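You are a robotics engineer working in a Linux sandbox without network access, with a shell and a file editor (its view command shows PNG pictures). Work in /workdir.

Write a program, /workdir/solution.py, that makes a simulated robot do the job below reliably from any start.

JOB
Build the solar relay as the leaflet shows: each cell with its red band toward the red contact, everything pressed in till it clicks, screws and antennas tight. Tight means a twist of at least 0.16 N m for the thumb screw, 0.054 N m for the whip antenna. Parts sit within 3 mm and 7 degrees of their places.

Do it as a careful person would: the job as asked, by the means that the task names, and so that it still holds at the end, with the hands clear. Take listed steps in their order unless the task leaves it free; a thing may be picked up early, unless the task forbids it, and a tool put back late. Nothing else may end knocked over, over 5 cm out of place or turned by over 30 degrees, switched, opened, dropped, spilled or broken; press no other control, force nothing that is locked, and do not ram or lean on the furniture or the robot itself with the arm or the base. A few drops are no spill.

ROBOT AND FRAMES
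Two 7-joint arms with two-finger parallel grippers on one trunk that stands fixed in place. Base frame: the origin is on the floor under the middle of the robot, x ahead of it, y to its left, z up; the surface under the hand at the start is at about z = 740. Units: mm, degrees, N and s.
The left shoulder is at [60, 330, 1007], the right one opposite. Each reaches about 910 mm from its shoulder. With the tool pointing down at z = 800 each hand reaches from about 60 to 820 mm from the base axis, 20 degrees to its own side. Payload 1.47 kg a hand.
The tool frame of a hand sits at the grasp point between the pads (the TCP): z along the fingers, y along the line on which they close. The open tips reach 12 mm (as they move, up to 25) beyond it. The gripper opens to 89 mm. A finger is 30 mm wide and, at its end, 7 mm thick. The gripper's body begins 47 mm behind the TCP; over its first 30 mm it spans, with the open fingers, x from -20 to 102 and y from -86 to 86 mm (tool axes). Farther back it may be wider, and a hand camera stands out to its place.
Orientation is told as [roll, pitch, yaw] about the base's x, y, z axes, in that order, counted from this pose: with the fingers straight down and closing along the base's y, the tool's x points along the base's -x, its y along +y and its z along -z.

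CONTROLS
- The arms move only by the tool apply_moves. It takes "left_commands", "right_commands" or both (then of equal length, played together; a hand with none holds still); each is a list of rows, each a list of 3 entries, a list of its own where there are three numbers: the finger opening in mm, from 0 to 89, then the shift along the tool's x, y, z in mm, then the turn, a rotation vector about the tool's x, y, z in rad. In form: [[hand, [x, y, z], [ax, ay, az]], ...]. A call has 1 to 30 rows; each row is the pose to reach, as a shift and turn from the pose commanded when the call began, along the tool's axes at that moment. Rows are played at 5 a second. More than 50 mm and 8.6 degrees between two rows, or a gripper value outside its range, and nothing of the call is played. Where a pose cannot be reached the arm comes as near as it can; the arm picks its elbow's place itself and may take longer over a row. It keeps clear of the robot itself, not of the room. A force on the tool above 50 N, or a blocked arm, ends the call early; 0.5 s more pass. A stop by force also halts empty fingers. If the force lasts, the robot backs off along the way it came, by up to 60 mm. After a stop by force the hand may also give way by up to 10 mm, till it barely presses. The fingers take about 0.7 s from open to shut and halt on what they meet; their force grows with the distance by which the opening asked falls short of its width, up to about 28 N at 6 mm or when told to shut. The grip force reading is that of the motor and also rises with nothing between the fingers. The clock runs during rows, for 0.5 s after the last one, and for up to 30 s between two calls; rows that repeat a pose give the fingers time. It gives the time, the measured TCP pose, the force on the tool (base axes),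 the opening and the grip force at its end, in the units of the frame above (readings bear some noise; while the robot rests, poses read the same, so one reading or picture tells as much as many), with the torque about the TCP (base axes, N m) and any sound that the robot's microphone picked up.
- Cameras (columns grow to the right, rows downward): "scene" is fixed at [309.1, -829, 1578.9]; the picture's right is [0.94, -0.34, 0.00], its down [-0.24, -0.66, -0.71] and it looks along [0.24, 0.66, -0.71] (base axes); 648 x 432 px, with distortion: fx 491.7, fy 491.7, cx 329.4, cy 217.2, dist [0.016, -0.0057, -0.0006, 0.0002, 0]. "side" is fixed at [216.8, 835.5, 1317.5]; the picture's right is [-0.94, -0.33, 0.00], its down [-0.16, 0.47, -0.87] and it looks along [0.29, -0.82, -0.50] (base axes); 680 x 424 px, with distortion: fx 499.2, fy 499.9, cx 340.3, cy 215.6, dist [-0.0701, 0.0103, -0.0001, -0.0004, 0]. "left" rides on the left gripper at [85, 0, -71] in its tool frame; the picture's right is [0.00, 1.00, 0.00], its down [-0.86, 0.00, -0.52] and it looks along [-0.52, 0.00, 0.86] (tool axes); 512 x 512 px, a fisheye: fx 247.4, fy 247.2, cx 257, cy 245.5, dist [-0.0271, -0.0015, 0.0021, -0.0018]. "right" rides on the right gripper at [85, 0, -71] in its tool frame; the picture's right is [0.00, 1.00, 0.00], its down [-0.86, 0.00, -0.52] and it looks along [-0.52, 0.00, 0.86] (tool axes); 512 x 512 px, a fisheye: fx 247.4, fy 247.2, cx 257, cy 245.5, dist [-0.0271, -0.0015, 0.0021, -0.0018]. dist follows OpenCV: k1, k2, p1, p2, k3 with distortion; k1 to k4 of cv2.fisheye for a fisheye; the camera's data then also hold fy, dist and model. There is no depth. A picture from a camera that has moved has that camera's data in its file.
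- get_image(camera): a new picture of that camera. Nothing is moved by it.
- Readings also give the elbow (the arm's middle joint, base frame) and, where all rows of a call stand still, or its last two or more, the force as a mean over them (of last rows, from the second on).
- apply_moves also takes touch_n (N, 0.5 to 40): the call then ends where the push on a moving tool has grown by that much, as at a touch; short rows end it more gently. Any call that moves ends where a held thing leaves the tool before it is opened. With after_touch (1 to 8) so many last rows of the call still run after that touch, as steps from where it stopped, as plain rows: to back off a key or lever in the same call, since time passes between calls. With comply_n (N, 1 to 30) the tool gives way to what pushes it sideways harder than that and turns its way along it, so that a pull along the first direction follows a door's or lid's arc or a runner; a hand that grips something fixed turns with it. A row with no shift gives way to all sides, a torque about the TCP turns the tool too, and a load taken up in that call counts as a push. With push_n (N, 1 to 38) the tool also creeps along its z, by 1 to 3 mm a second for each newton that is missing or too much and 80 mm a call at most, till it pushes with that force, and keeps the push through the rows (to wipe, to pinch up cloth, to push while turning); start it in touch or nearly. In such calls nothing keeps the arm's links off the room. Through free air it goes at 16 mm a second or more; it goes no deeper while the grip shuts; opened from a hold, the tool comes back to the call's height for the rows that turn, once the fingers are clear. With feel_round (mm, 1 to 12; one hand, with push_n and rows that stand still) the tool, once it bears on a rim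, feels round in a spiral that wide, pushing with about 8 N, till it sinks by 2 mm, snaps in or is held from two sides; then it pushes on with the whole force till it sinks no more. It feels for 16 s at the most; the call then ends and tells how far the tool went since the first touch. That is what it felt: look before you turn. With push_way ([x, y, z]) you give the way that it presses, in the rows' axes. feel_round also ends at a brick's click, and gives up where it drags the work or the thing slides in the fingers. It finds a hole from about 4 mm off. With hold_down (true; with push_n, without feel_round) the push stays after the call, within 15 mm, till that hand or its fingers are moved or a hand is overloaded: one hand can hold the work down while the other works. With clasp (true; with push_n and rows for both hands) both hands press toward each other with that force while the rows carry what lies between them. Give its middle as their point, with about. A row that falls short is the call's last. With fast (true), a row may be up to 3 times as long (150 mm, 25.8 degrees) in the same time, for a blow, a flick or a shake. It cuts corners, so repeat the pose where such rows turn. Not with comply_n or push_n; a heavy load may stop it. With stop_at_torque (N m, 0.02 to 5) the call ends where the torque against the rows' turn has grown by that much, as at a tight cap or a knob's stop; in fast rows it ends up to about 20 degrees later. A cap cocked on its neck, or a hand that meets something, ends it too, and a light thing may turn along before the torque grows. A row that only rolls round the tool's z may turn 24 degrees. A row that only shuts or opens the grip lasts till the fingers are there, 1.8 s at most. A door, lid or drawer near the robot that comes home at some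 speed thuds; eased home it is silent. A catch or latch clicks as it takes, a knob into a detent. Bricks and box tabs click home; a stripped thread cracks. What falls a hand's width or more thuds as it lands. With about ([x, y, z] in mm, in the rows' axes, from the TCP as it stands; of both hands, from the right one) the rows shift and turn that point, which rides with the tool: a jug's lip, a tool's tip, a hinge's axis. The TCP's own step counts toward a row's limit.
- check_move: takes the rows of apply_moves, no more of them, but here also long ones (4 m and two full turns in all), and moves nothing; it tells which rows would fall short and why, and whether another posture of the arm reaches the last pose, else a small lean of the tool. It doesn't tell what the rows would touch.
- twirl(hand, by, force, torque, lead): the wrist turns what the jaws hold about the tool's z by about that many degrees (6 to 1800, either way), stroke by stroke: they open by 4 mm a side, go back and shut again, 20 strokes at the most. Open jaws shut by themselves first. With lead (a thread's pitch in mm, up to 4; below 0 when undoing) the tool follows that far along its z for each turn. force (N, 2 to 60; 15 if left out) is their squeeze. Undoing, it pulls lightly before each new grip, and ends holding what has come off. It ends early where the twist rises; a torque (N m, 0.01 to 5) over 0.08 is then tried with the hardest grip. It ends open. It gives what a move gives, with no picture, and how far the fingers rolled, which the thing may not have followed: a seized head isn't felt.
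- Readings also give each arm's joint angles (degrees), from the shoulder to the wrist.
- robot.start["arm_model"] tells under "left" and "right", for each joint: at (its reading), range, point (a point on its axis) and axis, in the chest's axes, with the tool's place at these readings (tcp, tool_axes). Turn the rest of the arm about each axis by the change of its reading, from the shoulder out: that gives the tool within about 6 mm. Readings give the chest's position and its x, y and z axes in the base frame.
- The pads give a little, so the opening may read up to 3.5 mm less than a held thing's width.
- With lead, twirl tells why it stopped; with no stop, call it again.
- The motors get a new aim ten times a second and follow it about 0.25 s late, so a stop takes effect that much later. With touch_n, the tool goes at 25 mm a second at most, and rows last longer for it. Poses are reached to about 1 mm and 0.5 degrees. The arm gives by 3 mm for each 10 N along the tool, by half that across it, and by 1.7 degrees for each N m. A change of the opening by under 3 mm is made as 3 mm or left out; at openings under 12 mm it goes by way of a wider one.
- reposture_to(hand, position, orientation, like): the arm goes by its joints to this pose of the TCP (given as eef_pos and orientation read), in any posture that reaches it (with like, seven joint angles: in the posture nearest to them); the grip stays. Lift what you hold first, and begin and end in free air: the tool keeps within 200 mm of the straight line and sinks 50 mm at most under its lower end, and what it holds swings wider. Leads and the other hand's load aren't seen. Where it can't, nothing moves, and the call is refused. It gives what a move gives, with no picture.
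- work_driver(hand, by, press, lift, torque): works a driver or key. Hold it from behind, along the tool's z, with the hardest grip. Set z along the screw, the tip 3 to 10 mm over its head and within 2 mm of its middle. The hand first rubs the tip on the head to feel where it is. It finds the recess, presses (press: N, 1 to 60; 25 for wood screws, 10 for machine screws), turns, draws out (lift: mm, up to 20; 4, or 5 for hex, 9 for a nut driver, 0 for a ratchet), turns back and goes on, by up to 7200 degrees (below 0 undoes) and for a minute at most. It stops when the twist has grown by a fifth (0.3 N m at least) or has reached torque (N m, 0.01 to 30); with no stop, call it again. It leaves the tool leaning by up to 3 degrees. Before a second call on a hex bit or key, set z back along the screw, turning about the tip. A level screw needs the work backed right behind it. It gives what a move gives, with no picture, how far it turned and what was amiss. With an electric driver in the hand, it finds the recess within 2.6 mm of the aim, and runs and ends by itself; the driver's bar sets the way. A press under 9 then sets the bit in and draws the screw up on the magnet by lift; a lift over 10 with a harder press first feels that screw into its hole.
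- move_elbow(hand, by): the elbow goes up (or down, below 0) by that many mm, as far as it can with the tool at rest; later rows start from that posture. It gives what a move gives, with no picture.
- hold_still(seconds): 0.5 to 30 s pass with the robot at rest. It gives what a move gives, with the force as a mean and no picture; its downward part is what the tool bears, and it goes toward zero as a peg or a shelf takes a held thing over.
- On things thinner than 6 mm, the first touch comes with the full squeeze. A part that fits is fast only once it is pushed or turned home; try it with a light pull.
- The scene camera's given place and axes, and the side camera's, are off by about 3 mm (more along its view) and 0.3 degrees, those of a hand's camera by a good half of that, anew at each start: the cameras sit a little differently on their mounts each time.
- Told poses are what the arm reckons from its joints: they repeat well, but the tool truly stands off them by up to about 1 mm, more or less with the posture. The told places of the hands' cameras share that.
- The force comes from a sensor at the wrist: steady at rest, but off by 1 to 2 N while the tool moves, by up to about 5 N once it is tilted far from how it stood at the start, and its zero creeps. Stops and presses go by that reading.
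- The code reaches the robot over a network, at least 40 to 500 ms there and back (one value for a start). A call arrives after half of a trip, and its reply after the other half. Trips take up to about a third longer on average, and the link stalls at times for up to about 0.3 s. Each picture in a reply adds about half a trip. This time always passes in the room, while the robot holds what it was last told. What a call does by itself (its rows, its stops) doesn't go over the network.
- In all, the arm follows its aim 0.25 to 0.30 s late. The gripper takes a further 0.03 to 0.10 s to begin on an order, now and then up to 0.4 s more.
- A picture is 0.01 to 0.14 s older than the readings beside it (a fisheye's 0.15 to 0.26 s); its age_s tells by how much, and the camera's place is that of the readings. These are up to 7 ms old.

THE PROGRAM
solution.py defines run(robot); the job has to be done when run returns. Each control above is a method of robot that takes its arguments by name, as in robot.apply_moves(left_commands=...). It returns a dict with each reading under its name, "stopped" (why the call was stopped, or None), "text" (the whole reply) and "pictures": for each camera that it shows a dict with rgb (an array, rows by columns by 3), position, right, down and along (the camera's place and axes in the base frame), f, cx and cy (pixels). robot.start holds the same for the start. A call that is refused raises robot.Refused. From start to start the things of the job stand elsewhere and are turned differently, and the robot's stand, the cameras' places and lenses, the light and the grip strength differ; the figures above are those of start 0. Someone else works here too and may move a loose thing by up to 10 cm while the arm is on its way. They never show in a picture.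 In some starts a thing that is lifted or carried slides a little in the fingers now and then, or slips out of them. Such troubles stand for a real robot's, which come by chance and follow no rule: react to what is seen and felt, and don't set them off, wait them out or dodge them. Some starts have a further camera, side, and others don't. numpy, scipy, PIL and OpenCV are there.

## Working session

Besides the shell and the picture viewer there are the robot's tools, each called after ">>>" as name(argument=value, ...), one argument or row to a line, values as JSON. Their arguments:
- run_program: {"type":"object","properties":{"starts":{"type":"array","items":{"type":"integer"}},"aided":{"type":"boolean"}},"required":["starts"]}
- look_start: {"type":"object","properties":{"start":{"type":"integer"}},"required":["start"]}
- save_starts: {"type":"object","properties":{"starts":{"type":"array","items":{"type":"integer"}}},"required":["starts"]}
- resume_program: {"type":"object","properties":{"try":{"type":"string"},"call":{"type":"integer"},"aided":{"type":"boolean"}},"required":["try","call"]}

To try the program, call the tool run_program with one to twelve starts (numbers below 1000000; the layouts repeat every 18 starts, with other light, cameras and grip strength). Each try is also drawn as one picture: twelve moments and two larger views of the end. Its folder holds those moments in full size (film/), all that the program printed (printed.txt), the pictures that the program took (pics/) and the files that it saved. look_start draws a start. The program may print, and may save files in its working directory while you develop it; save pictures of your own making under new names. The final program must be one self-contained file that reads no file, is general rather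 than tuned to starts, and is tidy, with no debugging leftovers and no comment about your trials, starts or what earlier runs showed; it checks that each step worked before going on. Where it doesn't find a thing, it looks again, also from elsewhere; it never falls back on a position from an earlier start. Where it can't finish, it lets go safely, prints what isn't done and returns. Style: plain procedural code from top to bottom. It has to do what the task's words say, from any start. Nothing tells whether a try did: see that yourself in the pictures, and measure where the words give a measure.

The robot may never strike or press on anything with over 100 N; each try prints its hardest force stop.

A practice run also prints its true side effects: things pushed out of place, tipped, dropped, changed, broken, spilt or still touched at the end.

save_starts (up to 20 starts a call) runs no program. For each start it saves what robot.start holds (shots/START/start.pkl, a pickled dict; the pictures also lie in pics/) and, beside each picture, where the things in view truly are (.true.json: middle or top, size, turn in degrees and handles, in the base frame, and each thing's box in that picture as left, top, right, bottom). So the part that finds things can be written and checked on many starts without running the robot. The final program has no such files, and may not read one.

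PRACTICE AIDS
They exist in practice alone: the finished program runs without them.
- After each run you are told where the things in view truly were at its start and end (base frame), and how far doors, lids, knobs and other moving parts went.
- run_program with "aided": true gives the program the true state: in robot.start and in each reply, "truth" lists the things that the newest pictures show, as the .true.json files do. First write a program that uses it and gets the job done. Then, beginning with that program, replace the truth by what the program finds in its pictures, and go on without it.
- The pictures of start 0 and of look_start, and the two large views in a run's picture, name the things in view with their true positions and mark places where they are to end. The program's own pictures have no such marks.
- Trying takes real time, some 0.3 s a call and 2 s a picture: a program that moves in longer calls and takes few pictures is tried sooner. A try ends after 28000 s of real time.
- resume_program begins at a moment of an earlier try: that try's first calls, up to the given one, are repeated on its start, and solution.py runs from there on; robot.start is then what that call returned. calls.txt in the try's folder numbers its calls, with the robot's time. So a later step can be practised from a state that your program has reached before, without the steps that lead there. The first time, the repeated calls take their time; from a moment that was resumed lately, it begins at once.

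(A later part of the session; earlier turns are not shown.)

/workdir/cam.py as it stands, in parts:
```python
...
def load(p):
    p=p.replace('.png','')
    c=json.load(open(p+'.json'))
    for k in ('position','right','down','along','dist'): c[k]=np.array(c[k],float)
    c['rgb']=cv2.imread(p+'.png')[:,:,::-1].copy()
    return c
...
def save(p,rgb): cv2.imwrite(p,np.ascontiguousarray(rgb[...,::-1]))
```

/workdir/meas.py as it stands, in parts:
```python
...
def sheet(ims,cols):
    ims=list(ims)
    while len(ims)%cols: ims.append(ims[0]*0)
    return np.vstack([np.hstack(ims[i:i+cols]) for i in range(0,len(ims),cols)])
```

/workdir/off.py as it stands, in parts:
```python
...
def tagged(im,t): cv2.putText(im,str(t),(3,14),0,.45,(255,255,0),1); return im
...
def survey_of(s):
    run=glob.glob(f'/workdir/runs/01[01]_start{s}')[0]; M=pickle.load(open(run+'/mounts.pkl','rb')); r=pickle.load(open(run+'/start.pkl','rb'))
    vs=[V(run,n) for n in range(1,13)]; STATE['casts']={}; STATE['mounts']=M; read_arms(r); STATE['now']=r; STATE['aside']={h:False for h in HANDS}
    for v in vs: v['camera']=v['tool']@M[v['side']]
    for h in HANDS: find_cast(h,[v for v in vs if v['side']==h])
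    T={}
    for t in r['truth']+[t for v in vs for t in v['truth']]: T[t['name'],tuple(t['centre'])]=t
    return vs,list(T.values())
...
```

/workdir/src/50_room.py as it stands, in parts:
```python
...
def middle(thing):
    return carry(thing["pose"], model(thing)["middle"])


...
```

```bash
cd /workdir && cat src/60_plan.py dev.py build.sh
```

```text
# ---------------------------------------------------------------- choosing grasps

ACROSS_X = turn("z", 90)
PAD_SPOTS = list(itertools.product((0, -7, 7), (-1, 1, 2.5, 4, 5.5, 8, 11, 15)))
EDGE_SPOTS = list(itertools.product((0, -9, 9, -13, 13), (2, 2.5, 4, 8)))


def module_pinches(kind):
    length, width = CANS[kind][:2]
    return [(shift(0, 1.5, 14.5) @ ACROSS_X, length, (width / 2, 4), 0), (shift(0, 1.5, 14.5), width, (length / 2, 4), 0.3),
            (shift(0, 0, 8.8) @ ACROSS_X, 28, (15, 0), 2.5), (shift(0, 0, 8.8), 32, (13, 0), 2.5)]


def pinches(kind):
    """Where a part may be pinched: a frame whose y is the closing line, the width, the half sizes of the patch, a cost."""
    if kind in SOCKETS:
        return module_pinches(kind)
    return dict(
        cell=[(np.eye(4), 18, (0, 13), 0)],
        fuse=[(shift(z=17) @ ACROSS_X, 19, (2.5, 2.5), 0), (shift(z=17), 6, (9, 2.5), 0.5),
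              (shift(z=10) @ ACROSS_X, 19, (2.5, 2.5), 0)],
        capsule=[(shift(z=22), 16, (0, 7), 0)],
        keeper=[(shift(z=7), 13, (13, 4), 0), (shift(z=6) @ turn("x", 90), 12, (13, 5), 1),
                (shift(z=7) @ ACROSS_X, 62, (6, 4), 3)],
        lid=[(shift(z=41), 18, (11, 8), 0), (shift(z=41) @ ACROSS_X, 24, (8, 8), 0.5)],
        screw=[(shift(z=46), 23, (0, 5), 0), (shift(z=22), 5, (0, 13), 0.5)],
        panel=[(shift(z=14), 56, (13, 2.5), 0)],
        vent=[(shift(z=11.5), 18, (0, 4.5), 0)],
        antenna=[(shift(z=78), 9.5, (0, 14), 0), (shift(z=48), 10, (0, 14), 1.5), (shift(z=18), 13, (0, 11), 2)])[kind]


@functools.cache
def spins(kind):
    """The turns of a part that leave it as it was."""
    count = dict(cell=24, capsule=24, screw=24, vent=24, antenna=24, fuse=2, keeper=2, panel=2).get(kind, 1)
    turns = [turn("z", 360 * k / count) for k in range(count)]
    if kind == "capsule":
        turns += [spin @ shift(z=30) @ turn("x", 180) for spin in turns]
    return np.array(turns)


@functools.cache
def grasps(kind):
    """All ways to hold a part: the tool's pose in its frame, the width, a cost, and a number for the tool's bearing."""
    part = STATE["models"][kind]
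    found = dict(pose=[], width=[], cost=[], bearing=[])
    bearings = itertools.product(pinches(kind), range(0, 360, 10), (0, 180) if len(spins(kind)) == 1 else (0,))
    for bearing, ((frame, width, (length, height), cost), pitch, flip) in enumerate(bearings):
        patch = np.array([(x, 0, z) for x in np.linspace(-length, length, 5) for z in np.linspace(-height, height, 7)])
        fingers, palm = hand_points(round(width + 2))[0][::2], hand_shape(width + 2, fingers=False)
        for offset, depth in EDGE_SPOTS if kind == "fuse" else PAD_SPOTS:
            local = turn("y", pitch) @ turn("z", flip) @ DOWN @ shift(offset, 0, depth - tips(width))
            on_pad, pose = carry(inverse(local), patch), frame @ local
            share = ((np.abs(on_pad[:, 0]) < 14.8) & (on_pad[:, 2] < tips(width) - 1.2)).mean()
            if (share > 0.3 and distance(part, carry(pose, fingers)).min() > 0.7
                    and distance(palm, carry(inverse(pose), part["corners"])).min() > 2):
                worth = cost + 4 * (1 - share) ** 2 + 0.1 * abs(offset) + 0.02 * depth
                for key, value in zip(found, (pose, width, worth, bearing)):
                    found[key].append(value)
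    return {key: np.array(values) for key, values in found.items()}


def crowding(maps, poses, width, gap):
    """A cost for tool poses by how near the hand comes to things, shut or opened by gap; infinite where it would touch."""
    fingers, body = hand_points(round(width + gap))
    fingers = np.r_[fingers, hand_points(round(width))[0]]
    costs = np.full(len(poses), np.inf)
    free = np.flatnonzero(headroom(maps[0], poses, fingers[::9]) > 0.9)
    free = free[headroom(maps[0], poses[free], fingers) > 0.9]
    free = free[headroom(maps[2], poses[free], body) > 4]
    costs[free] = sum(cost * (headroom(heights, poses[free], fingers[::3]) < 0.9)
                      for heights, cost in ((maps[1], 1.0), (maps[2], 0.3)))
    return costs


def approaches(hand, kind, poses, maps, chosen, gap=6, per_degree=0.025, roll=45):
    """For the chosen grasps and each of these poses of the part: what it costs to have the hand there."""
    table = {key: values[chosen] for key, values in grasps(kind).items()}
    tools = (np.asarray(poses)[None] @ table["pose"][:, None]).astype(np.float32)
    wrists = tools[..., :3, 3] - 260 * tools[..., :3, 2] - STATE["arms"][hand]["point"][0]
    possible = ((lean(tools) < 76) & (np.abs(tools[..., 2, 1]) < math.sin(math.radians(roll)))
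                & (np.linalg.norm(wrists, axis=-1) < 745))
    costs = np.where(possible, per_degree * lean(tools), np.inf)
    for width in np.unique(table["width"]):
        these = possible & (table["width"] == width)[:, None]
        costs[these] += crowding(maps, tools[these], width, gap)
    rows, columns = np.nonzero(np.isfinite(costs))
    if len(rows):
        _, first, back = np.unique(table["bearing"][rows] * len(poses) + columns, return_index=True, return_inverse=True)
        joints, awkward = postures(hand, tools[rows[first], columns[first]].astype(float))
        awkward[arm_room(maps, hand, joints) < 15] = np.inf
        costs[rows, columns] += awkward[back]
    return costs


def best_approaches(hand, kind, pose, maps, **options):
    """For every grasp: the least cost of holding a part at this pose, and the spin of the part that gives it."""
    costs = approaches(hand, kind, pose @ spins(kind), maps, slice(None), **options)
    return grasps(kind)["cost"] + costs.min(1), spins(kind)[costs.argmin(1)]


def best_picks(hand, thing, maps):
    """For every grasp: the cost of picking the part up so, its spin, and how much wider the fingers come down."""
    wide, wide_spins = best_approaches(hand, thing["kind"], thing["pose"], maps, gap=12)
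    narrow, narrow_spins = best_approaches(hand, thing["kind"], thing["pose"], maps, gap=6)
    tight = narrow + 1.5 < wide
    return (np.minimum(wide, narrow + 1.5) + 0.3 * STATE["aside"][hand],
            np.where(tight[:, None, None], narrow_spins, wide_spins), np.where(tight, 6, 12))


def finger_block(poses, widths):
    """One box round both fingers for each tool pose: its middle, axes and half sizes."""
    ends = np.array([tips(width) for width in widths])
    halves = np.c_[np.full(len(widths), 16), widths / 2 + 18, np.full(len(widths), 35)]
    return poses[:, :3, 3] + (ends - 35)[:, None] * poses[:, :3, 2], poses[:, :3, :3], halves


def sharing(givers, giver_widths, takers, taker_widths):
    """For each pair of tool poses on one part: a cost for both hands holding it at once."""
    one, one_axes, one_halves = finger_block(givers, giver_widths)
    other, other_axes, other_halves = finger_block(takers, taker_widths)
    turns, offsets = np.einsum("nji,mjk->nmik", one_axes, other_axes), other[None] - one[:, None]
    gaps = np.maximum(
        np.abs(np.einsum("nji,nmj->nmi", one_axes, offsets)) - one_halves[:, None]
        - np.einsum("nmik,mk->nmi", np.abs(turns), other_halves),
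        np.abs(np.einsum("mji,nmj->nmi", other_axes, offsets)) - other_halves[None]
        - np.einsum("nmik,ni->nmk", np.abs(turns), one_halves)).max(2)
    cameras = np.linalg.norm((takers @ MOUNT)[None, :, :3, 3] - (givers @ MOUNT)[:, None, :3, 3], axis=2)
    fine = (gaps > 1.2) & (cameras > 120) & (turns[..., 2, 2] < 0.1) & (turns[..., 2, 2] > -0.8)
    return np.where(fine, 2 / np.maximum(gaps, 1) - turns[..., 2, 2], np.inf)


def grip_of(hand, kind, index, spin, gap=12):
    """A grasp to be made: the part's pose is first turned by spin, then the tool stands at pose in it."""
    return dict(hand=hand, pose=grasps(kind)["pose"][index], width=grasps(kind)["width"][index], spin=spin, gap=gap)


def endings(kind, goal, maps):
    """For each hand and grasp: the cost of getting the part to the goal once it is held so, the spin that it has
    there, and the other hand's grasp if it is passed on first."""
    table = grasps(kind)
    places = {hand: best_approaches(hand, kind, goal, maps, per_degree=0.08, roll=12) for hand in HANDS}
    quarters = spins(kind)[::6 if len(spins(kind)) > 2 else 1]
    ways = {}
    for hand, other in (HANDS, HANDS[::-1]):
        costs, turned = places[hand][0] - table["cost"], places[hand][1].copy()
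        takers = [None] * len(costs)
        offers = [(index, spin) for index in np.argsort(places[other][0])[:40] for spin in quarters
                  if np.isfinite(places[other][0][index])]
        if offers:
            chosen = [index for index, _ in offers]
            passed = 3 + places[other][0][chosen] + sharing(
                table["pose"], table["width"], np.array([spin @ table["pose"][index] for index, spin in offers]),
                table["width"][chosen])
            for giver in np.flatnonzero(passed.min(1) < costs):
                index, spin = offers[passed[giver].argmin()]
                costs[giver], turned[giver] = passed[giver].min(), places[other][1][index]
                takers[giver] = grip_of(other, kind, index, spin)
        ways[hand] = dict(costs=costs, turned=turned, takers=takers)
    return ways


def free_spots(maps, radius):
    """A few places on the table with room around them, in easy reach of both hands."""
    room = cv2.distanceTransform((maps[0] < TABLE + 1).astype(np.uint8), cv2.DIST_L2, 3)
    grid = np.array(list(itertools.product(range(360, 660, 15), range(-560, 300, 15))))
    free = room[tuple((grid - MAP_CORNER).T)] - radius
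    worth = np.where(free > 20, np.minimum(free, 90) - 0.12 * np.hypot(*(grid - (440, -40)).T), -np.inf)
    spots = []
    while len(spots) < 5 and np.isfinite(worth.max()):
        spots.append(grid[worth.argmax()])
        worth[np.hypot(*(grid - spots[-1]).T) < 110] = -np.inf
    return spots


def plan_stopover(thing, goal, maps, picks, ways):
    """Ways to set a part down so that it can be taken to the goal from there, or is nearer to that."""
    kind = thing["kind"]
    table, turns = grasps(kind), spins(kind)
    stops = np.array([shift(x, y, TABLE) @ turn("z", yaw) @ rest for x, y in free_spots(maps, model(thing)["radius"])
                      for rest in rests(kind) for yaw in range(0, 360, 30 if len(turns) < 24 or abs(rest[2, 2]) < 0.9 else 360)])
    if not len(stops):
        return []
    spun = (stops[:, None] @ turns).reshape(-1, 4, 4)

    def by_stop(hand, costs, **options):
        ranked = np.argsort(costs)[:np.isfinite(costs).sum()]
        chosen = ranked[np.sort(np.unique(table["bearing"][ranked] * 100 + (table["cost"][ranked] // 0.7), return_index=True)[1])][:80]
        totals = costs[chosen, None] + approaches(hand, kind, spun, maps, chosen, roll=8, **options)
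        return chosen, totals.reshape(len(chosen), len(stops), len(turns))

    upright = (stops[:, None] @ turns)[..., 2, :3] @ goal[2, :3]
    onward = 30 + np.degrees(np.arccos(np.clip(upright.max(1), -1, 1))) / 4
    for hand in HANDS:
        totals = by_stop(hand, table["cost"] + ways[hand]["costs"], gap=12)[1]
        onward = np.minimum(onward, totals.min((0, 2), initial=np.inf))
    plans = []
    for hand in HANDS:
        costs, pick_spins, gaps = picks[hand]
        chosen, totals = by_stop(hand, costs)
        totals = totals + onward[:, None] + 3
        if np.isfinite(totals).any():
            row, stop, spin = np.unravel_index(totals.argmin(), totals.shape)
            index = chosen[row]
            plans.append(dict(cost=totals.min(), first=grip_of(hand, kind, index, pick_spins[index], gaps[index]),
                              stop=stops[stop] @ turns[spin]))
    return plans


def plan_carry(thing, goal):
    """The best way to take a part from where it lies towards the goal. A plan has a first grasp, and either a stop
    on the table or the spin at the goal and perhaps a second grasp."""
    kind, maps = thing["kind"], relief(standing(thing))
    picks = {hand: best_picks(hand, thing, maps) for hand in HANDS}
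    ways, plans = endings(kind, goal, maps), []
    for hand in HANDS:
        costs, pick_spins, gaps = picks[hand]
        totals = costs + ways[hand]["costs"]
        best = totals.argmin()
        if np.isfinite(totals[best]):
            plans.append(dict(cost=totals[best], first=grip_of(hand, kind, best, pick_spins[best], gaps[best]),
                              second=ways[hand]["takers"][best], turned=ways[hand]["turned"][best]))
    if not plans:
        plans = plan_stopover(thing, goal, maps, picks, ways)
    if not plans:
        raise Trouble(f"no hand can get at the {thing['name']}")
    return min(plans, key=lambda plan: plan["cost"])


def meeting(thing, grip):
    """A pose of a held part, low over the table, at which the other hand can take it so."""
    maps, giver = relief(standing()), thing["hand"]
    tools = {giver: inverse(thing["hold"]), grip["hand"]: grip["pose"]}
    left, right = tools["left"][:3, 2], tools["right"][:3, 2]
    own = np.eye(4)
    own[:3, 1], own[:3, 2] = unit(right - left), -unit(right + left)
    own[:3, 0], own[:3, 3] = np.cross(own[:3, 1], own[:3, 2]), model(thing)["middle"]
    places = list(itertools.product((400, 460, 520), (-80, 0, 80), (70, 110, 160, 220), (-30, 0, 30), (0, -25)))
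    poses = np.array([shift(x, y, TABLE + z) @ turn("z", yaw) @ turn("y", tilt) @ inverse(own) for x, y, z, yaw, tilt in places])
    costs = np.array([z / 60 + abs(yaw) / 60 + abs(y) / 300 for _, y, z, yaw, _ in places])
    costs += (above(maps[2], poses[:, None, :3, 3] * [1, 1, 0] + (TABLE + 1) * UP) < 0)
    for hand, pose in tools.items():
        for back in (0, 60):
            joints, awkward = postures(hand, poses @ pose @ shift(z=-back))
            room = np.minimum(headroom(maps[2], poses @ pose @ shift(z=-back), np.concatenate(hand_points(40))),
                              arm_room(maps, hand, joints))
            costs += np.where(room > 22, awkward, np.inf)
    if np.isinf(costs.min()):
        raise Trouble("the hands find no place to meet")
    return poses[costs.argmin()]


import pickle, time
RESUME=None
KIND={'relay case':'case','drying capsule':'capsule','relay lid':'lid','radio module':'radio','position module':'position','charger module':'charger','sensor module':'sensor','lithium cell':'cell','fuse':'fuse','cell keeper':'keeper','thumb screw':'screw','vent cap':'vent'}
def add(kind,pose):
    n=kind+str(sum(t['kind']==kind for t in STATE['things'].values())); STATE['things'][n]=dict(name=n,kind=kind,pose=pose,hand=None); return STATE['things'][n]
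def truthpose(t):
    k=KIND[t['name']]; m=STATE['models'][k]; R=turn('z',t['yaw'])
    if k=='cell': R=R@turn('x',-90)
    elif t['tilt']>60: R=R@(turn('x',90) if k=='fuse' else turn('y',-90))
    return shift(*t['centre'])@R@shift(*-m['middle'])
def start0(T):
    STATE['things']={}
    for t in T: add(KIND[t['name']],truthpose(t))
    add('panel',shift(712,94,740)@turn('z',-155.7)); add('rack',shift(715.5,-356,740)); add('tray',shift(567,131.7,740))
    for y in RACK_PEGS: add('antenna',shift(715.5,-356+y,745.5))
    add('leaflet',shift(792,-114,740)); add('bin',shift(900,370,740))
def odd(r):
    return [l for l in r['text'].split('\n') if not l.startswith(('left_','right_','chest','time','taken','stops so far')) and 'joints allow' not in l]
_order=order
def order(control,**a):
    STATE['calls']=STATE.get('calls',0)+1; r=_order(control,**a); ls=odd(r)
    if ls: print('     >>',control,ls)
    return r
_look=look
def look(hand):
    time.sleep(.5); p=order('get_image',camera=hand)['pictures'][hand]; v=view_from(hand,p); n=STATE['n']=STATE.get('n',0)+1
    d={k:x for k,x in v.items() if k not in ('hand','image')}; d['rgb']=p['rgb']; d['cast']=STATE['casts'][hand]; d['things']=STATE['things']; d['truth']=STATE['now'].get('truth'); d['tag']=STATE.get('tag')
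    v['n']=n; pickle.dump(d,open(f'view{n:03d}.pkl','wb')); return v
def six(T):
    s=untwist(T); return np.r_[s[:3],np.degrees(s[3:])].round(2)
def rep(h,tag='',ref=None):
    r=STATE['now']; print('  ',tag,r[h+'_eef_pos'] if ref is None else (tool(h)[:3,3]-ref[:3,3]).round(2),'F',r[h+'_force'],'T',r[h+'_torque'],'open',r[h+'_opening'],r[h+'_gripper_force'],'t',r['time'])
def begin0(robot):
    np.set_printoptions(suppress=True,linewidth=200)
    STATE.update(robot=robot,now=dict(robot.start),grip={h:89. for h in HANDS},aside={h:False for h in HANDS},mounts={h:MOUNT for h in HANDS},casts={h:np.ones(3,np.float32) for h in HANDS})
    read_arms(robot.start); STATE['tables']=colour_tables(); STATE['models']=all_models()

def checkpoint(tag):
    d={k:v for k,v in STATE.items() if k not in ('robot','now','models','tables')}; d['now']={k:v for k,v in STATE['now'].items() if k not in('pictures',)}
    pickle.dump(d,open(f'check_{STATE.get("calls",0):04d}_{tag}.pkl','wb'))
def restore(robot):
    import base64,zlib
    np.set_printoptions(suppress=True,linewidth=200)
    STATE.update(pickle.loads(zlib.decompress(base64.b64decode(RESUME)))); STATE['robot']=robot; STATE['now']={**STATE['now'],**robot.start}
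    STATE['tables']=colour_tables(); STATE['models']=all_models()
#!/bin/bash
# ./build.sh            final program;   [R=runs/X/check_N.pkl] ./build.sh ex.py   with dev helpers and an experiment
cd /workdir
if [ -z "$1" ]; then cat src/*.py > solution.py; else cat src/*.py dev.py "$@" > solution.py; fi
if [ -n "$R" ]; then python -c "import base64,zlib;print('RESUME='+repr(base64.b64encode(zlib.compress(open('$R','rb').read()))))" >> solution.py; fi
python -m py_compile solution.py && wc -l solution.py
```

```bash
cd /workdir && cat ex_mech.py ex_survey.py off.py t3.py
```

```text
def press(hand,newtons,way=-UP,rows=3,**options):
    return move(hand,tool(hand),rest=rows,push_n=newtons,push_way=(tool(hand)[:3,:3].T@way).tolist(),**options)
def along(pose,way,length): return shift(*(length*way))@pose
def close_on(thing,grip,pose,way,feel=False):
    hand=grip['hand']; T=pose@grip['pose']
    glide(hand,along(T,way,-16),step=15); settle(hand,along(T,way,-16)); move(hand,T,step=4,touch_n=4); rep(hand,'down',T)
    if feel:
        press(hand,2,way,2); rep(hand,'felt',T); glide(hand,along(tool(hand),way,-.5),step=2); rep(hand,'back',T)
    set_grip(hand,0); rep(hand,'shut',T)
    d=untwist(inverse(tool(hand))@T)*[1,0,1,0,1,0]
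    thing.update(hand=hand,width=grip['width'],hold=twist(d)@inverse(grip['pose']))
def fetch(thing,grip):
    hand=grip['hand']; set_grip(hand,grip['width']+grip['gap']); thing['pose']=thing['pose']@grip['spin']
    hover=lifted(thing['pose']@grip['pose'],40)
    back=-hover[:3,0]*[1,1,0]
    for over in (shift(*unit(back)*70+25*UP)@hover,shift(*(hover[:3,1]*60+30*UP))@hover,shift(*(-hover[:3,1]*60+30*UP))@hover,lifted(hover,30)):
        if np.isfinite(postures(hand,[over])[1][0]) and headroom(relief(standing())[2],over,travel_points(hand))[0]>5: break
    travel(hand,over); vs=[look(hand)]; glide(hand,hover); vs.append(look(hand))
    pose,sup=fit([(v,model(thing)) for v in vs],thing['pose'],[4,4,1.5,1,1,8],(10,6,4,2.5,1.5),screens(thing))
    print('   found',vs[0]['n'],six(inverse(thing['pose'])@pose),round(sup,2)); thing['pose']=pose
    close_on(thing,grip,pose,-UP,thing['kind']=='fuse')
    move(hand,lifted(tool(hand),25),step=12); rep(hand,'up')
def inhand(thing,v):
    hand=thing['hand']; P,sup=fit([(v,model(thing))],tool(hand)@thing['hold'],[2,.3,1,.3,3,.3],(6,4,2.5,1.5),axes=tool(hand))
    H=inverse(tool(hand))@P; c=shift(*carry(thing['hold'],model(thing)['middle']))
    print('   inhand',v['n'],six(inverse(c)@H@inverse(thing['hold'])@c),round(sup,2)); return H
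def hand_over(thing,grip):
    giver,taker=thing['hand'],grip['hand']; thing['hold']=thing['hold']@grip['spin']; width=thing['width']
    M=meeting(thing,grip); travel(giver,M@inverse(thing['hold'])); inhand(thing,look(giver))
    set_grip(taker,grip['width']+grip['gap']); STATE['aside'][taker]=False
    P=tool(giver)@thing['hold']; T=P@grip['pose']
    go_over(taker,T@shift(-30,0,-60)); vs=[look(taker)]; glide(taker,T@shift(0,0,-25),step=20); vs.append(look(taker))
    Q,sup=fit([(v,model(thing)) for v in vs],P,[3,3,3,2,2,2],(10,6,4,2.5,1.5),[(hand_shape(opening(giver)),tool(giver))])
    print('   pass',vs[0]['n'],six(inverse(P)@Q),round(sup,2))
    close_on(thing,grip,Q,T[:3,2]); rep(giver,'giver')
    set_grip(giver,width+12); rep(taker,'taker'); glide(giver,tool(giver)@shift(z=-60),step=20); inhand(thing,look(taker)); park(giver)
def put(thing,stop):
    hand=thing['hand']; T=stop@inverse(thing['hold'])
    travel(hand,lifted(T,25)); inhand(thing,look(hand)); glide(hand,lifted(T,5),step=12); move(hand,lifted(T,-3),step=1.5,touch_n=2); rep(hand,'put',T)
    thing.update(hand=None,pose=stop); set_grip(hand,thing['width']+8); move(hand,lifted(tool(hand),35),step=15)
ENTRY=dict(fuse=8,cell=15,capsule=12,keeper=7,lid=6,screw=41,panel=12,vent=7,antenna=7)
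STOP='lid0'
def run(robot):
    if RESUME: restore(robot)
    else:
      begin0(robot); start0(robot.start['truth']); STATE['done']=0
      for h in HANDS:
        vs=[view_from(h,robot.start['pictures'][h])]; set_grip(h,25); vs.append(look(h)); print(h,calibrate(h,vs),six(STATE['mounts'][h]@inverse(MOUNT)),STATE['mounts'][h][:3,3])
    used={}; case=STATE['things']['case0']
    for number,(kind,seat) in enumerate(all_seats()):
      thing=STATE['things'][kind+str(used.get(kind,0))]; used[kind]=used.get(kind,0)+1; STATE['tag']=thing['name']
      if number<STATE['done']: continue
      STATE['done']=number; checkpoint(thing['name'])
      if thing['name']==STOP: break
      for attempt in range(3):
       try:
        if thing['pose'] is None:
            print('lost',thing['last'][:3,3]); c=[t for t in order('get_image',camera='scene')['truth'] if KIND[t['name']]==kind]; print(c)
            thing['pose']=truthpose(min(c,key=lambda t:np.linalg.norm(t['centre']-thing['last'][:3,3])))
        plan=plan_carry(thing,case['pose']@seat); g=plan['first']
        print(thing['name'],g['hand'],plan['cost'].round(1),'lean',lean(thing['pose']@g['spin']@g['pose']).round(),'t',STATE['now']['time']); fetch(thing,g)
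        if 'stop' in plan: put(thing,plan['stop']); continue
        if plan['second']: hand_over(thing,plan['second'])
        hand=thing['hand']
        e=ENTRY.get(kind,7.5); goal=lambda: case['pose']@seat@plan['turned']@inverse(thing['hold'])
        def find_case(vs):
          if STATE['things']['lid0'].get('on'):
            lid=STATE['things']['lid0']; P,sup=fit([(v,model(lid)) for v in vs],lid['pose'],[4,4,1.5,.3,.3,2],screens=screens(lid,case)); lid['pose']=P; P=P@shift(z=-20)
          else: P,sup=fit([(v,model(case)) for v in vs],case['pose'],[4,4,1.5,.3,.3,2],screens=screens(case))
          print('   case',vs[-1]['n'],six(inverse(case['pose'])@P),round(sup,2),P[:3,3].round(1)); case['pose']=P
        travel(hand,lifted(goal(),e+40)); v=look(hand); find_case([v]); H=inhand(thing,v)
        if kind in ('screw','antenna'): thing['hold']=H
        T=goal(); glide(hand,lifted(T,e+4),step=12); settle(hand,lifted(T,e+4)); find_case([v,look(hand)]); T=goal(); settle(hand,lifted(T,e+3),.2); rep(hand,'over',T)
        if kind not in ('screw','antenna','vent'):
          for f in (3,8,14,20,26,32,38):
            r=press(hand,f,rows=4); rep(hand,f'push {f}',T)
            if 'heard' in r['text']: break
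        else:
            press(hand,3,rows=6); rep(hand,'push 3',T); press(hand,8,rows=4); rep(hand,'push 8',T)
            if kind=='vent':
                for f in (14,20,26,32):
                    r=press(hand,f,rows=4); rep(hand,f'push {f}',T)
                    if 'heard' in r['text']: break
        look(hand)
        thing.update(hand=None,pose=case['pose']@seat,on=True)
        if kind in ('screw','antenna'):
            checkpoint(thing['name']+'_in')
            for n in range(3):
                j=STATE['now'][hand+'_joint angles']; r=order('twirl',hand=hand,by=720,lead=1,force=25,torque=.2 if kind=='screw' else .07); rep(hand,'twirl',T); print(j,r[hand+'_joint angles'])
                if r['stopped'] or 'twist' in r['text']: break
        set_grip(hand,thing['width']+6); rep(hand,'open',T); move(hand,lifted(tool(hand),35),step=15); look(hand)
        break
       except Trouble as x: print('TROUBLE',x)
    for h in HANDS: park(h)
def run(robot):
    begin0(robot); STATE['things']={}; t0=time.time()
    STATE['models']['unseen']=model_of([box((270,1100),(-1000,700),(0,125),'grey'),box((790,1100),(-1000,700),(0,280),'grey')],100,10); add('unseen',shift(z=TABLE))
    pickle.dump(robot.start,open('start.pkl','wb'))
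    for h in HANDS:
        vs=[view_from(h,robot.start['pictures'][h])]; set_grip(h,25); vs.append(look(h)); print(h,round(calibrate(h,vs),2),six(STATE['mounts'][h]@inverse(MOUNT)))
    pickle.dump(STATE['mounts'],open('mounts.pkl','wb'))
    maps=relief(standing())
    for hand,spots in (('right',[(430,-180),(430,-420),(430,-660),(690,-660),(690,-420),(690,-180)]),('left',[(430,60),(690,60),(690,300),(430,300)])):
        for x,y in spots:
            poses,costs=viewpoints(hand,(x,y,TABLE),300,maps)
            sight=unit((poses@MOUNT)[:,:3,3]-(x,y,TABLE)); costs=costs+np.degrees(np.arccos(sight[:,2].clip(-1,1)))/25
            k=costs.argmin()
            try: travel(hand,poses[k]); look(hand)
            except Trouble as e: print(e)
    print('real',round(time.time()-t0),time.strftime('%X'))
import glob,pickle,time,sys
for f in sorted(glob.glob('/workdir/src/*.py')): exec(compile(open(f).read(),f,'exec'))
import meas; from meas import sheet,save
STATE['tables']=colour_tables()
def mk(c,opening=None,gain=1):
    v={k:c[k] for k in ('f','fy','cx','cy','dist')}; v['camera']=meas.campose(c); v['image']=(c['rgb']*gain).astype(np.float32)
    v['tool']=c['tool']; v['opening']=c['opening']; v['hand']=(hand_shape(c['opening']),c['tool']); return v
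def draw(view,model,pose,s=4,reach=3,screens=(),size=None,gam=.7):
    f=match_edges(view,model,pose,reach,list(screens))
    c=pixels(view,carry(inverse(view['camera'])@pose,model['corners'])); lo=np.clip(c.min(0)-8,0,500).astype(int); hi=np.clip(c.max(0)+8,10,511).astype(int)
    if size:
        m=(lo+hi)//2; r=max(hi-lo)//2; s=size/(2*r); lo=m-r; hi=m+r
    im=cv2.warpAffine(view['image'],np.array([[s,0,-lo[0]*s],[0,s,-lo[1]*s]],float),(size,size) if size else tuple(((hi-lo)*s).astype(int)),flags=cv2.INTER_CUBIC)
    im=(255*(np.clip(im,0,255)/255)**gam).astype(np.uint8)
    for p,t,w in zip(f['places'],f['targets'],f['weights']):
        a,b=((p-lo)*s*16).astype(int),((t-lo)*s*16).astype(int)
        if w>.1: cv2.line(im,tuple(a),tuple(b),(0,255,0),1,cv2.LINE_AA,4)
        cv2.circle(im,tuple(a),14,(255,0,255),-1,cv2.LINE_AA,4)
    return im
def dims(views,model,pose,which=None,reach=3,poses=None):
    poses=poses or [pose]*len(views)
    F=[match_edges(v,model,p,reach,[]) for v,p in zip(views,poses)]
    for i,so in enumerate(model['solids']):
        if which and i not in which: continue
        c=np.r_[so['foot'],so['top']]; lo,hi=c.min(0),c.max(0)
        def res(x):
            out=[]
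            for f,p in zip(F,poses):
                m=f['solid']==i; t=(f['points'][m]-lo)/(hi-lo)
                if so['flat']: t[:,2]=1
                g={k:f[k][m] for k in ('targets','normals')}; g['view']=f['view']; g['points']=f['points'][m]+(1-t)*x[:3]+t*x[3:]
                out.append(misses(g,inverse(f['view']['camera'])@p))
            return np.concatenate(out)
        w=np.concatenate([f['weights'][f['solid']==i] for f in F])
        if w.sum()<1: continue
        x=adjust(res,w,np.zeros(6),np.full(6,1.5),1.5); x=adjust(res,w,x,np.full(6,1.5),.8); a,b=lo+x[:3],hi+x[3:]
        print(f"{i:2d} {NAMES[so['colour']]:6s} mid {(a+b)[0]/2:6.1f} {(a+b)[1]/2:6.1f} size {(b-a)[0]:5.1f} {(b-a)[1]:5.1f} z {a[2]:5.1f} {b[2]:5.1f} | d {x.round(1)} w {w.sum():.0f}")
def colours(views,model,pose):
    out={}
    for v in views:
        seen=inverse(v['camera'])@pose; sk=model['skin']; k=np.argmax(SIGHTS@unit(inverse(seen)[:3,3]-model['middle']))
        P=carry(seen,sk['points']); m=(sk['shown'][k]>.3*sk['shown'].max())&~covered(v,P,[v['hand']])
        if not m.any(): continue
        for c,p in zip(sk['colours'][m],sample(v['image'],pixels(v,P[m]))): out.setdefault(c,[]).append(p)
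    for c,p in out.items():
        p=np.array(p); p=p[np.argsort(p.sum(1))]; n=len(p)
        print('   ',NAMES[c],n,[p[int(n*a):int(n*b)+1].mean(0).round().astype(int).tolist() for a,b in ((.05,.2),(.4,.6),(.8,.95))],'fit',STATE['tables'][c,bins(p)].mean().round(2))
def allviews(run='006_start0',pat='*'):
    return {f.split('/')[-1][:-4]:mk(meas.L(f.split('/')[-1][:-4],run)) for f in sorted(glob.glob(f'runs/{run}/{pat}.pkl')) if 'fing' not in f}
def seeing(V,P,far=230,n=8):
    out=[]
    for k,v in V.items():
        p=carry(inverse(v['camera']),[P]); u=pixels(v,p)[0]
        if np.linalg.norm(p)<far and np.hypot(*(u-255))<215 and not covered(v,p,[v['hand']])[0]: out.append((np.linalg.norm(p),k))
    return [V[k] for d,k in sorted(out)[:n]]
def study(V,solids,P,lee=[3,3,.01,.01,.01,8],n=6,far=230,size=250):
    m=model_of(solids,1.5); vs=seeing(V,P[:3,3],far,n+4)
    P,s=fit([(v,m) for v in vs],P,lee); print('pose',P[:3,3].round(2),round(heading(P),1),P[:3,2].round(3),'support',round(s,2),len(vs))
    dims(vs,m,P); colours(vs,m,P)
    ims=[draw(v,m,P,size=size) for v in vs[:n]]
    return ims+[ims[0]*0]*(n-len(ims))
STATE['models']=all_models()
def V(run,n):
    d=pickle.load(open(glob.glob(f'/workdir/runs/{run:03d}_*/view{n:03d}.pkl')[0],'rb')) if isinstance(run,int) else pickle.load(open(f'{run}/view{n:03d}.pkl','rb'))
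    d['image']=d['rgb'].astype(np.float32); d['hand']=(hand_shape(d['opening']),d['tool']); STATE['casts']={d['side']:d['cast']}; balance(d); return d
def crop(v,P,r=60,size=300,gam=.7):
    m=pixels(v,carry(inverse(v['camera']),[P]))[0]; s=size/(2*r); lo=m-r
    im=cv2.warpAffine(v['image'],np.array([[s,0,-lo[0]*s],[0,s,-lo[1]*s]],float),(size,size),flags=cv2.INTER_CUBIC)
    return (255*(np.clip(im,0,255)/255)**gam).astype(np.uint8)
def tagged(im,t): cv2.putText(im,str(t),(3,14),0,.45,(255,255,0),1); return im
exec(open('/workdir/dev.py').read().split('def odd')[0])
def survey_of(s):
    run=glob.glob(f'/workdir/runs/01[01]_start{s}')[0]; M=pickle.load(open(run+'/mounts.pkl','rb')); r=pickle.load(open(run+'/start.pkl','rb'))
    vs=[V(run,n) for n in range(1,13)]; STATE['casts']={}; STATE['mounts']=M; read_arms(r); STATE['now']=r; STATE['aside']={h:False for h in HANDS}
    for v in vs: v['camera']=v['tool']@M[v['side']]
    for h in HANDS: find_cast(h,[v for v in vs if v['side']==h])
    T={}
    for t in r['truth']+[t for v in vs for t in v['truth']]: T[t['name'],tuple(t['centre'])]=t
    return vs,list(T.values())
LAYOUTS=list(range(15))+[16]
from off import *
np.set_printoptions(suppress=True,linewidth=200,precision=2)
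ORDER='leaflet bin case tray rack lid panel keeper keeper cell cell radio position charger sensor fuse vent capsule capsule screw screw'.split()
def error(th,T):
    c=[t for t in T if KIND[t['name']]==th['kind']]
    if not c: return f"{th['pose'][:3,3].round(1)} {heading(th['pose']):.1f} z{th['pose'][:3,2].round(2)}",False
    t=min(c,key=lambda t:np.linalg.norm(middle(th)-t['centre'])); d=middle(th)-t['centre']; P=truthpose(t)
    a=min(apart(th['pose']@s,P)[1] for s in spins(th['kind']))
    return f"d {d.round(1)} ang {a:.0f} tilt {t['tilt']}", np.linalg.norm(d)>3 or a>10
for s in map(int,sys.argv[2:]):
    vs,T=survey_of(s); STATE['things']={}; t0=time.time(); ims=[]; line=[]
    for k in ORDER:
        th=add(k,None); t=time.time(); th['pose'],sc=search(th,vs)
        if th['pose'] is None: print(s,k,'NONE'); continue
        e,bad=error(th,T); line.append(f'{k[:3]} {sc:.2f}')
        if bad or sys.argv[1]=='v' or k in sys.argv[1].split(','): print(s,k,round(sc,2),e,round(time.time()-t,1),'BAD' if bad else '')
        v=min(vs,key=lambda v:np.linalg.norm(v['camera'][:3,3]-middle(th))+1000*covered(v,carry(inverse(v['camera']),[middle(th)]),[v['hand']])[0]+1000*(not framed(v,pixels(v,carry(inverse(v['camera']),middle(th))))))
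        ims.append(tagged(draw(v,model(th),th['pose'],size=220),k))
    print(s,round(time.time()-t0),' '.join(line),flush=True); save(f'v/s{s}.png',sheet(ims,7))
    pickle.dump(STATE['things'],open(f'v/world{s}.pkl','wb'))
```

View /workdir/start0/pics/000_scene.png

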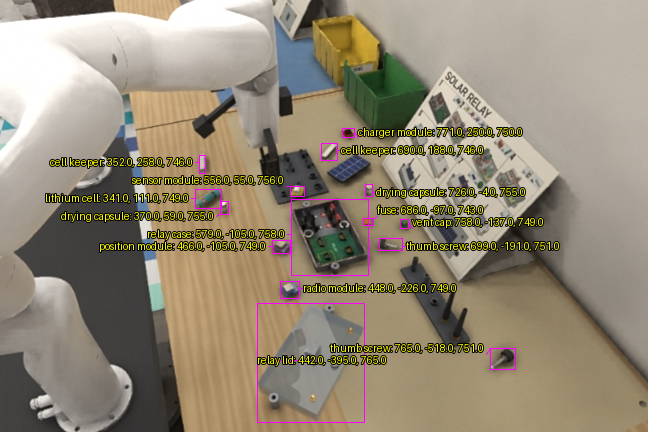

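```bash
cd /workdir && export OMP_NUM_THREADS=1 OPENBLAS_NUM_THREADS=1 && cat meas.py && python - <<'E'
from off import *
vs,T=survey_of(6)
ims=[tagged(np.clip(v['image'],0,255).astype(np.uint8).copy(),i+1) for i,v in enumerate(vs)]
save('v/a.png',sheet(ims,4))
for t in T: print(t['name'],t['centre'],t['yaw'],t['tilt'],t.get('size'))
W=pickle.load(open('v/world6.pkl','rb'))
for k,t in W.items(): print(k,middle(t).round(1))
E
```

```text
from ba import *
MOUNT=np.array([[0.0019,-.8552,-.5183,85.04],[1,.0009,.0023,-.09],[-.0015,-.5183,.8552,-72.4],[0,0,0,1]])
def L(n,run='006_start0'):
    c=pickle.load(open(f'runs/{run}/{n}.pkl','rb'))
    if c['position'] is not None and 'tool' in c:
        c['position']=c['position']-np.array([-.797,-1.295,.665]); c=corr(c,np.load('six0r.npy'))
    return c
def rect(c,F,z,w,h,s,cx=0,cy=0): return plane(c,carry(F,[cx,cy,z]),F[:3,0],-F[:3,1],w,h,s)
def grid(im,w,h,s,cx=0,cy=0,step=10,gam=.6):
    im=(255*(im/255.)**gam).astype(np.uint8).copy()
    xs=np.arange(math.ceil((cx-w/2)/step)*step,cx+w/2,step); ys=np.arange(math.ceil((cy-h/2)/step)*step,cy+h/2,step)
    for x in xs:
        u=int((x-cx+w/2)*s); cv2.putText(im,str(int(x)),(u-10,12),0,.4,(0,0,255),1)
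        for y in ys: cv2.drawMarker(im,(u,int((cy+h/2-y)*s)),(0,255,255),0,5)
    for y in ys: cv2.putText(im,str(int(y)),(0,int((cy+h/2-y)*s)+4),0,.4,(0,0,255),1)
    return im
def sharp(cs,F,x,y,zs,w=14,h=None):
    out=[]
    for z in zs:
        st=np.array([rect(c,F,z,w,h or w,2,x,y).astype(float) for c in cs]); st=st-st.mean((1,2),keepdims=True)
        st=st.reshape(len(cs),-1); st/=np.linalg.norm(st,axis=1,keepdims=True)+1e-6
        cc=np.sort((st@st.T)[np.triu_indices(len(cs),1)]); out.append(cc[len(cc)*2//3:].mean())
    return round(zs[int(np.argmax(out))],2),round(max(out),2)
CASE=shift(579,-105,740)@turn('z',-91)
def cases(): return [L(f'case{k}') for k in range(18) if k not in ()  and glob.glob(f'runs/006_start0/case{k}.pkl')]
def look(c,P,w,h,s,gam=.5):
    "virtual pinhole view toward P, upright"
    d=unit(np.array(P)-c['position']); r=unit(np.cross(d,UP)) if abs(d[2])<.97 else -c['right']; dn=np.cross(d,r)
    im=plane(c,P,r,dn,w,h,s); return (255*(im/255.)**gam).astype(np.uint8)
def sheet(ims,cols):
    ims=list(ims)
    while len(ims)%cols: ims.append(ims[0]*0)
    return np.vstack([np.hstack(ims[i:i+cols]) for i in range(0,len(ims),cols)])
relay case [608.0, -204.0, 758.0] -88.0 0 [223.0, 120.0, 36.0]
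drying capsule [451.0, 300.0, 755.0] -11.0 0 [16.0, 16.0, 30.0]
drying capsule [468.0, -180.0, 755.0] 155.0 0 [16.0, 16.0, 30.0]
relay lid [515.0, -457.0, 765.0] -79.0 0 [222.0, 120.0, 50.0]
radio module [753.0, -16.0, 749.0] 112.0 0 [28.0, 32.0, 19.0]
position module [510.0, 27.0, 755.0] -177.0 0 [28.0, 32.0, 19.0]
charger module [639.0, 233.0, 750.0] -119.0 0 [28.0, 32.0, 20.0]
sensor module [617.0, -23.0, 756.0] 46.0 0 [28.0, 32.0, 20.0]
lithium cell [494.0, -95.0, 749.0] 162.0 0 [18.0, 65.0, 18.0]
lithium cell [417.0, -245.0, 749.0] -69.0 0 [18.0, 65.0, 18.0]
fuse [386.0, -142.0, 743.0] -179.0 90 [19.0, 6.0, 20.0]
cell keeper [414.0, 157.0, 746.0] -28.0 0 [62.0, 13.0, 12.0]
cell keeper [407.0, -30.0, 746.0] -150.0 0 [62.0, 13.0, 12.0]
thumb screw [736.0, -225.0, 751.0] -168.0 90 [23.0, 23.0, 52.0]
thumb screw [720.0, -152.0, 751.0] -169.0 90 [23.0, 23.0, 52.0]
vent cap [848.0, -476.0, 749.0] 146.0 0 [19.0, 19.0, 18.0]
leaflet0 [ 879.9 -191.7  873.4]
bin0 [926.5 252.3 790.3]
case0 [ 608.2 -203.6  757.6]
tray0 [566.3  66.  750. ]
rack0 [ 690.6 -436.3  763.5]
lid0 [ 515.5 -456.6  764.5]
panel0 [760.8 149.6 748.3]
keeper0 [414.1 157.2 747.3]
keeper1 [ 778.4 -791.4  757.7]
cell0 [ 417.  -245.2  748.8]
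cell1 [493.5 -95.6 749.1]
radio0 [752.9 -15.5 750. ]
position0 [509.4  26.  755.6]
charger0 [638.8 232.6 749.2]
sensor0 [617.3 -23.  755.6]
fuse0 [ 385.2 -142.2  742.7]
vent0 [ 848.6 -475.8  748.6]
capsule0 [ 751.3 -220.2  755.1]
capsule1 [ 738.2 -148.5  755.6]
screw0 [950.  159.4 762.3]
screw1 [921.9 150.4 845.8]
```

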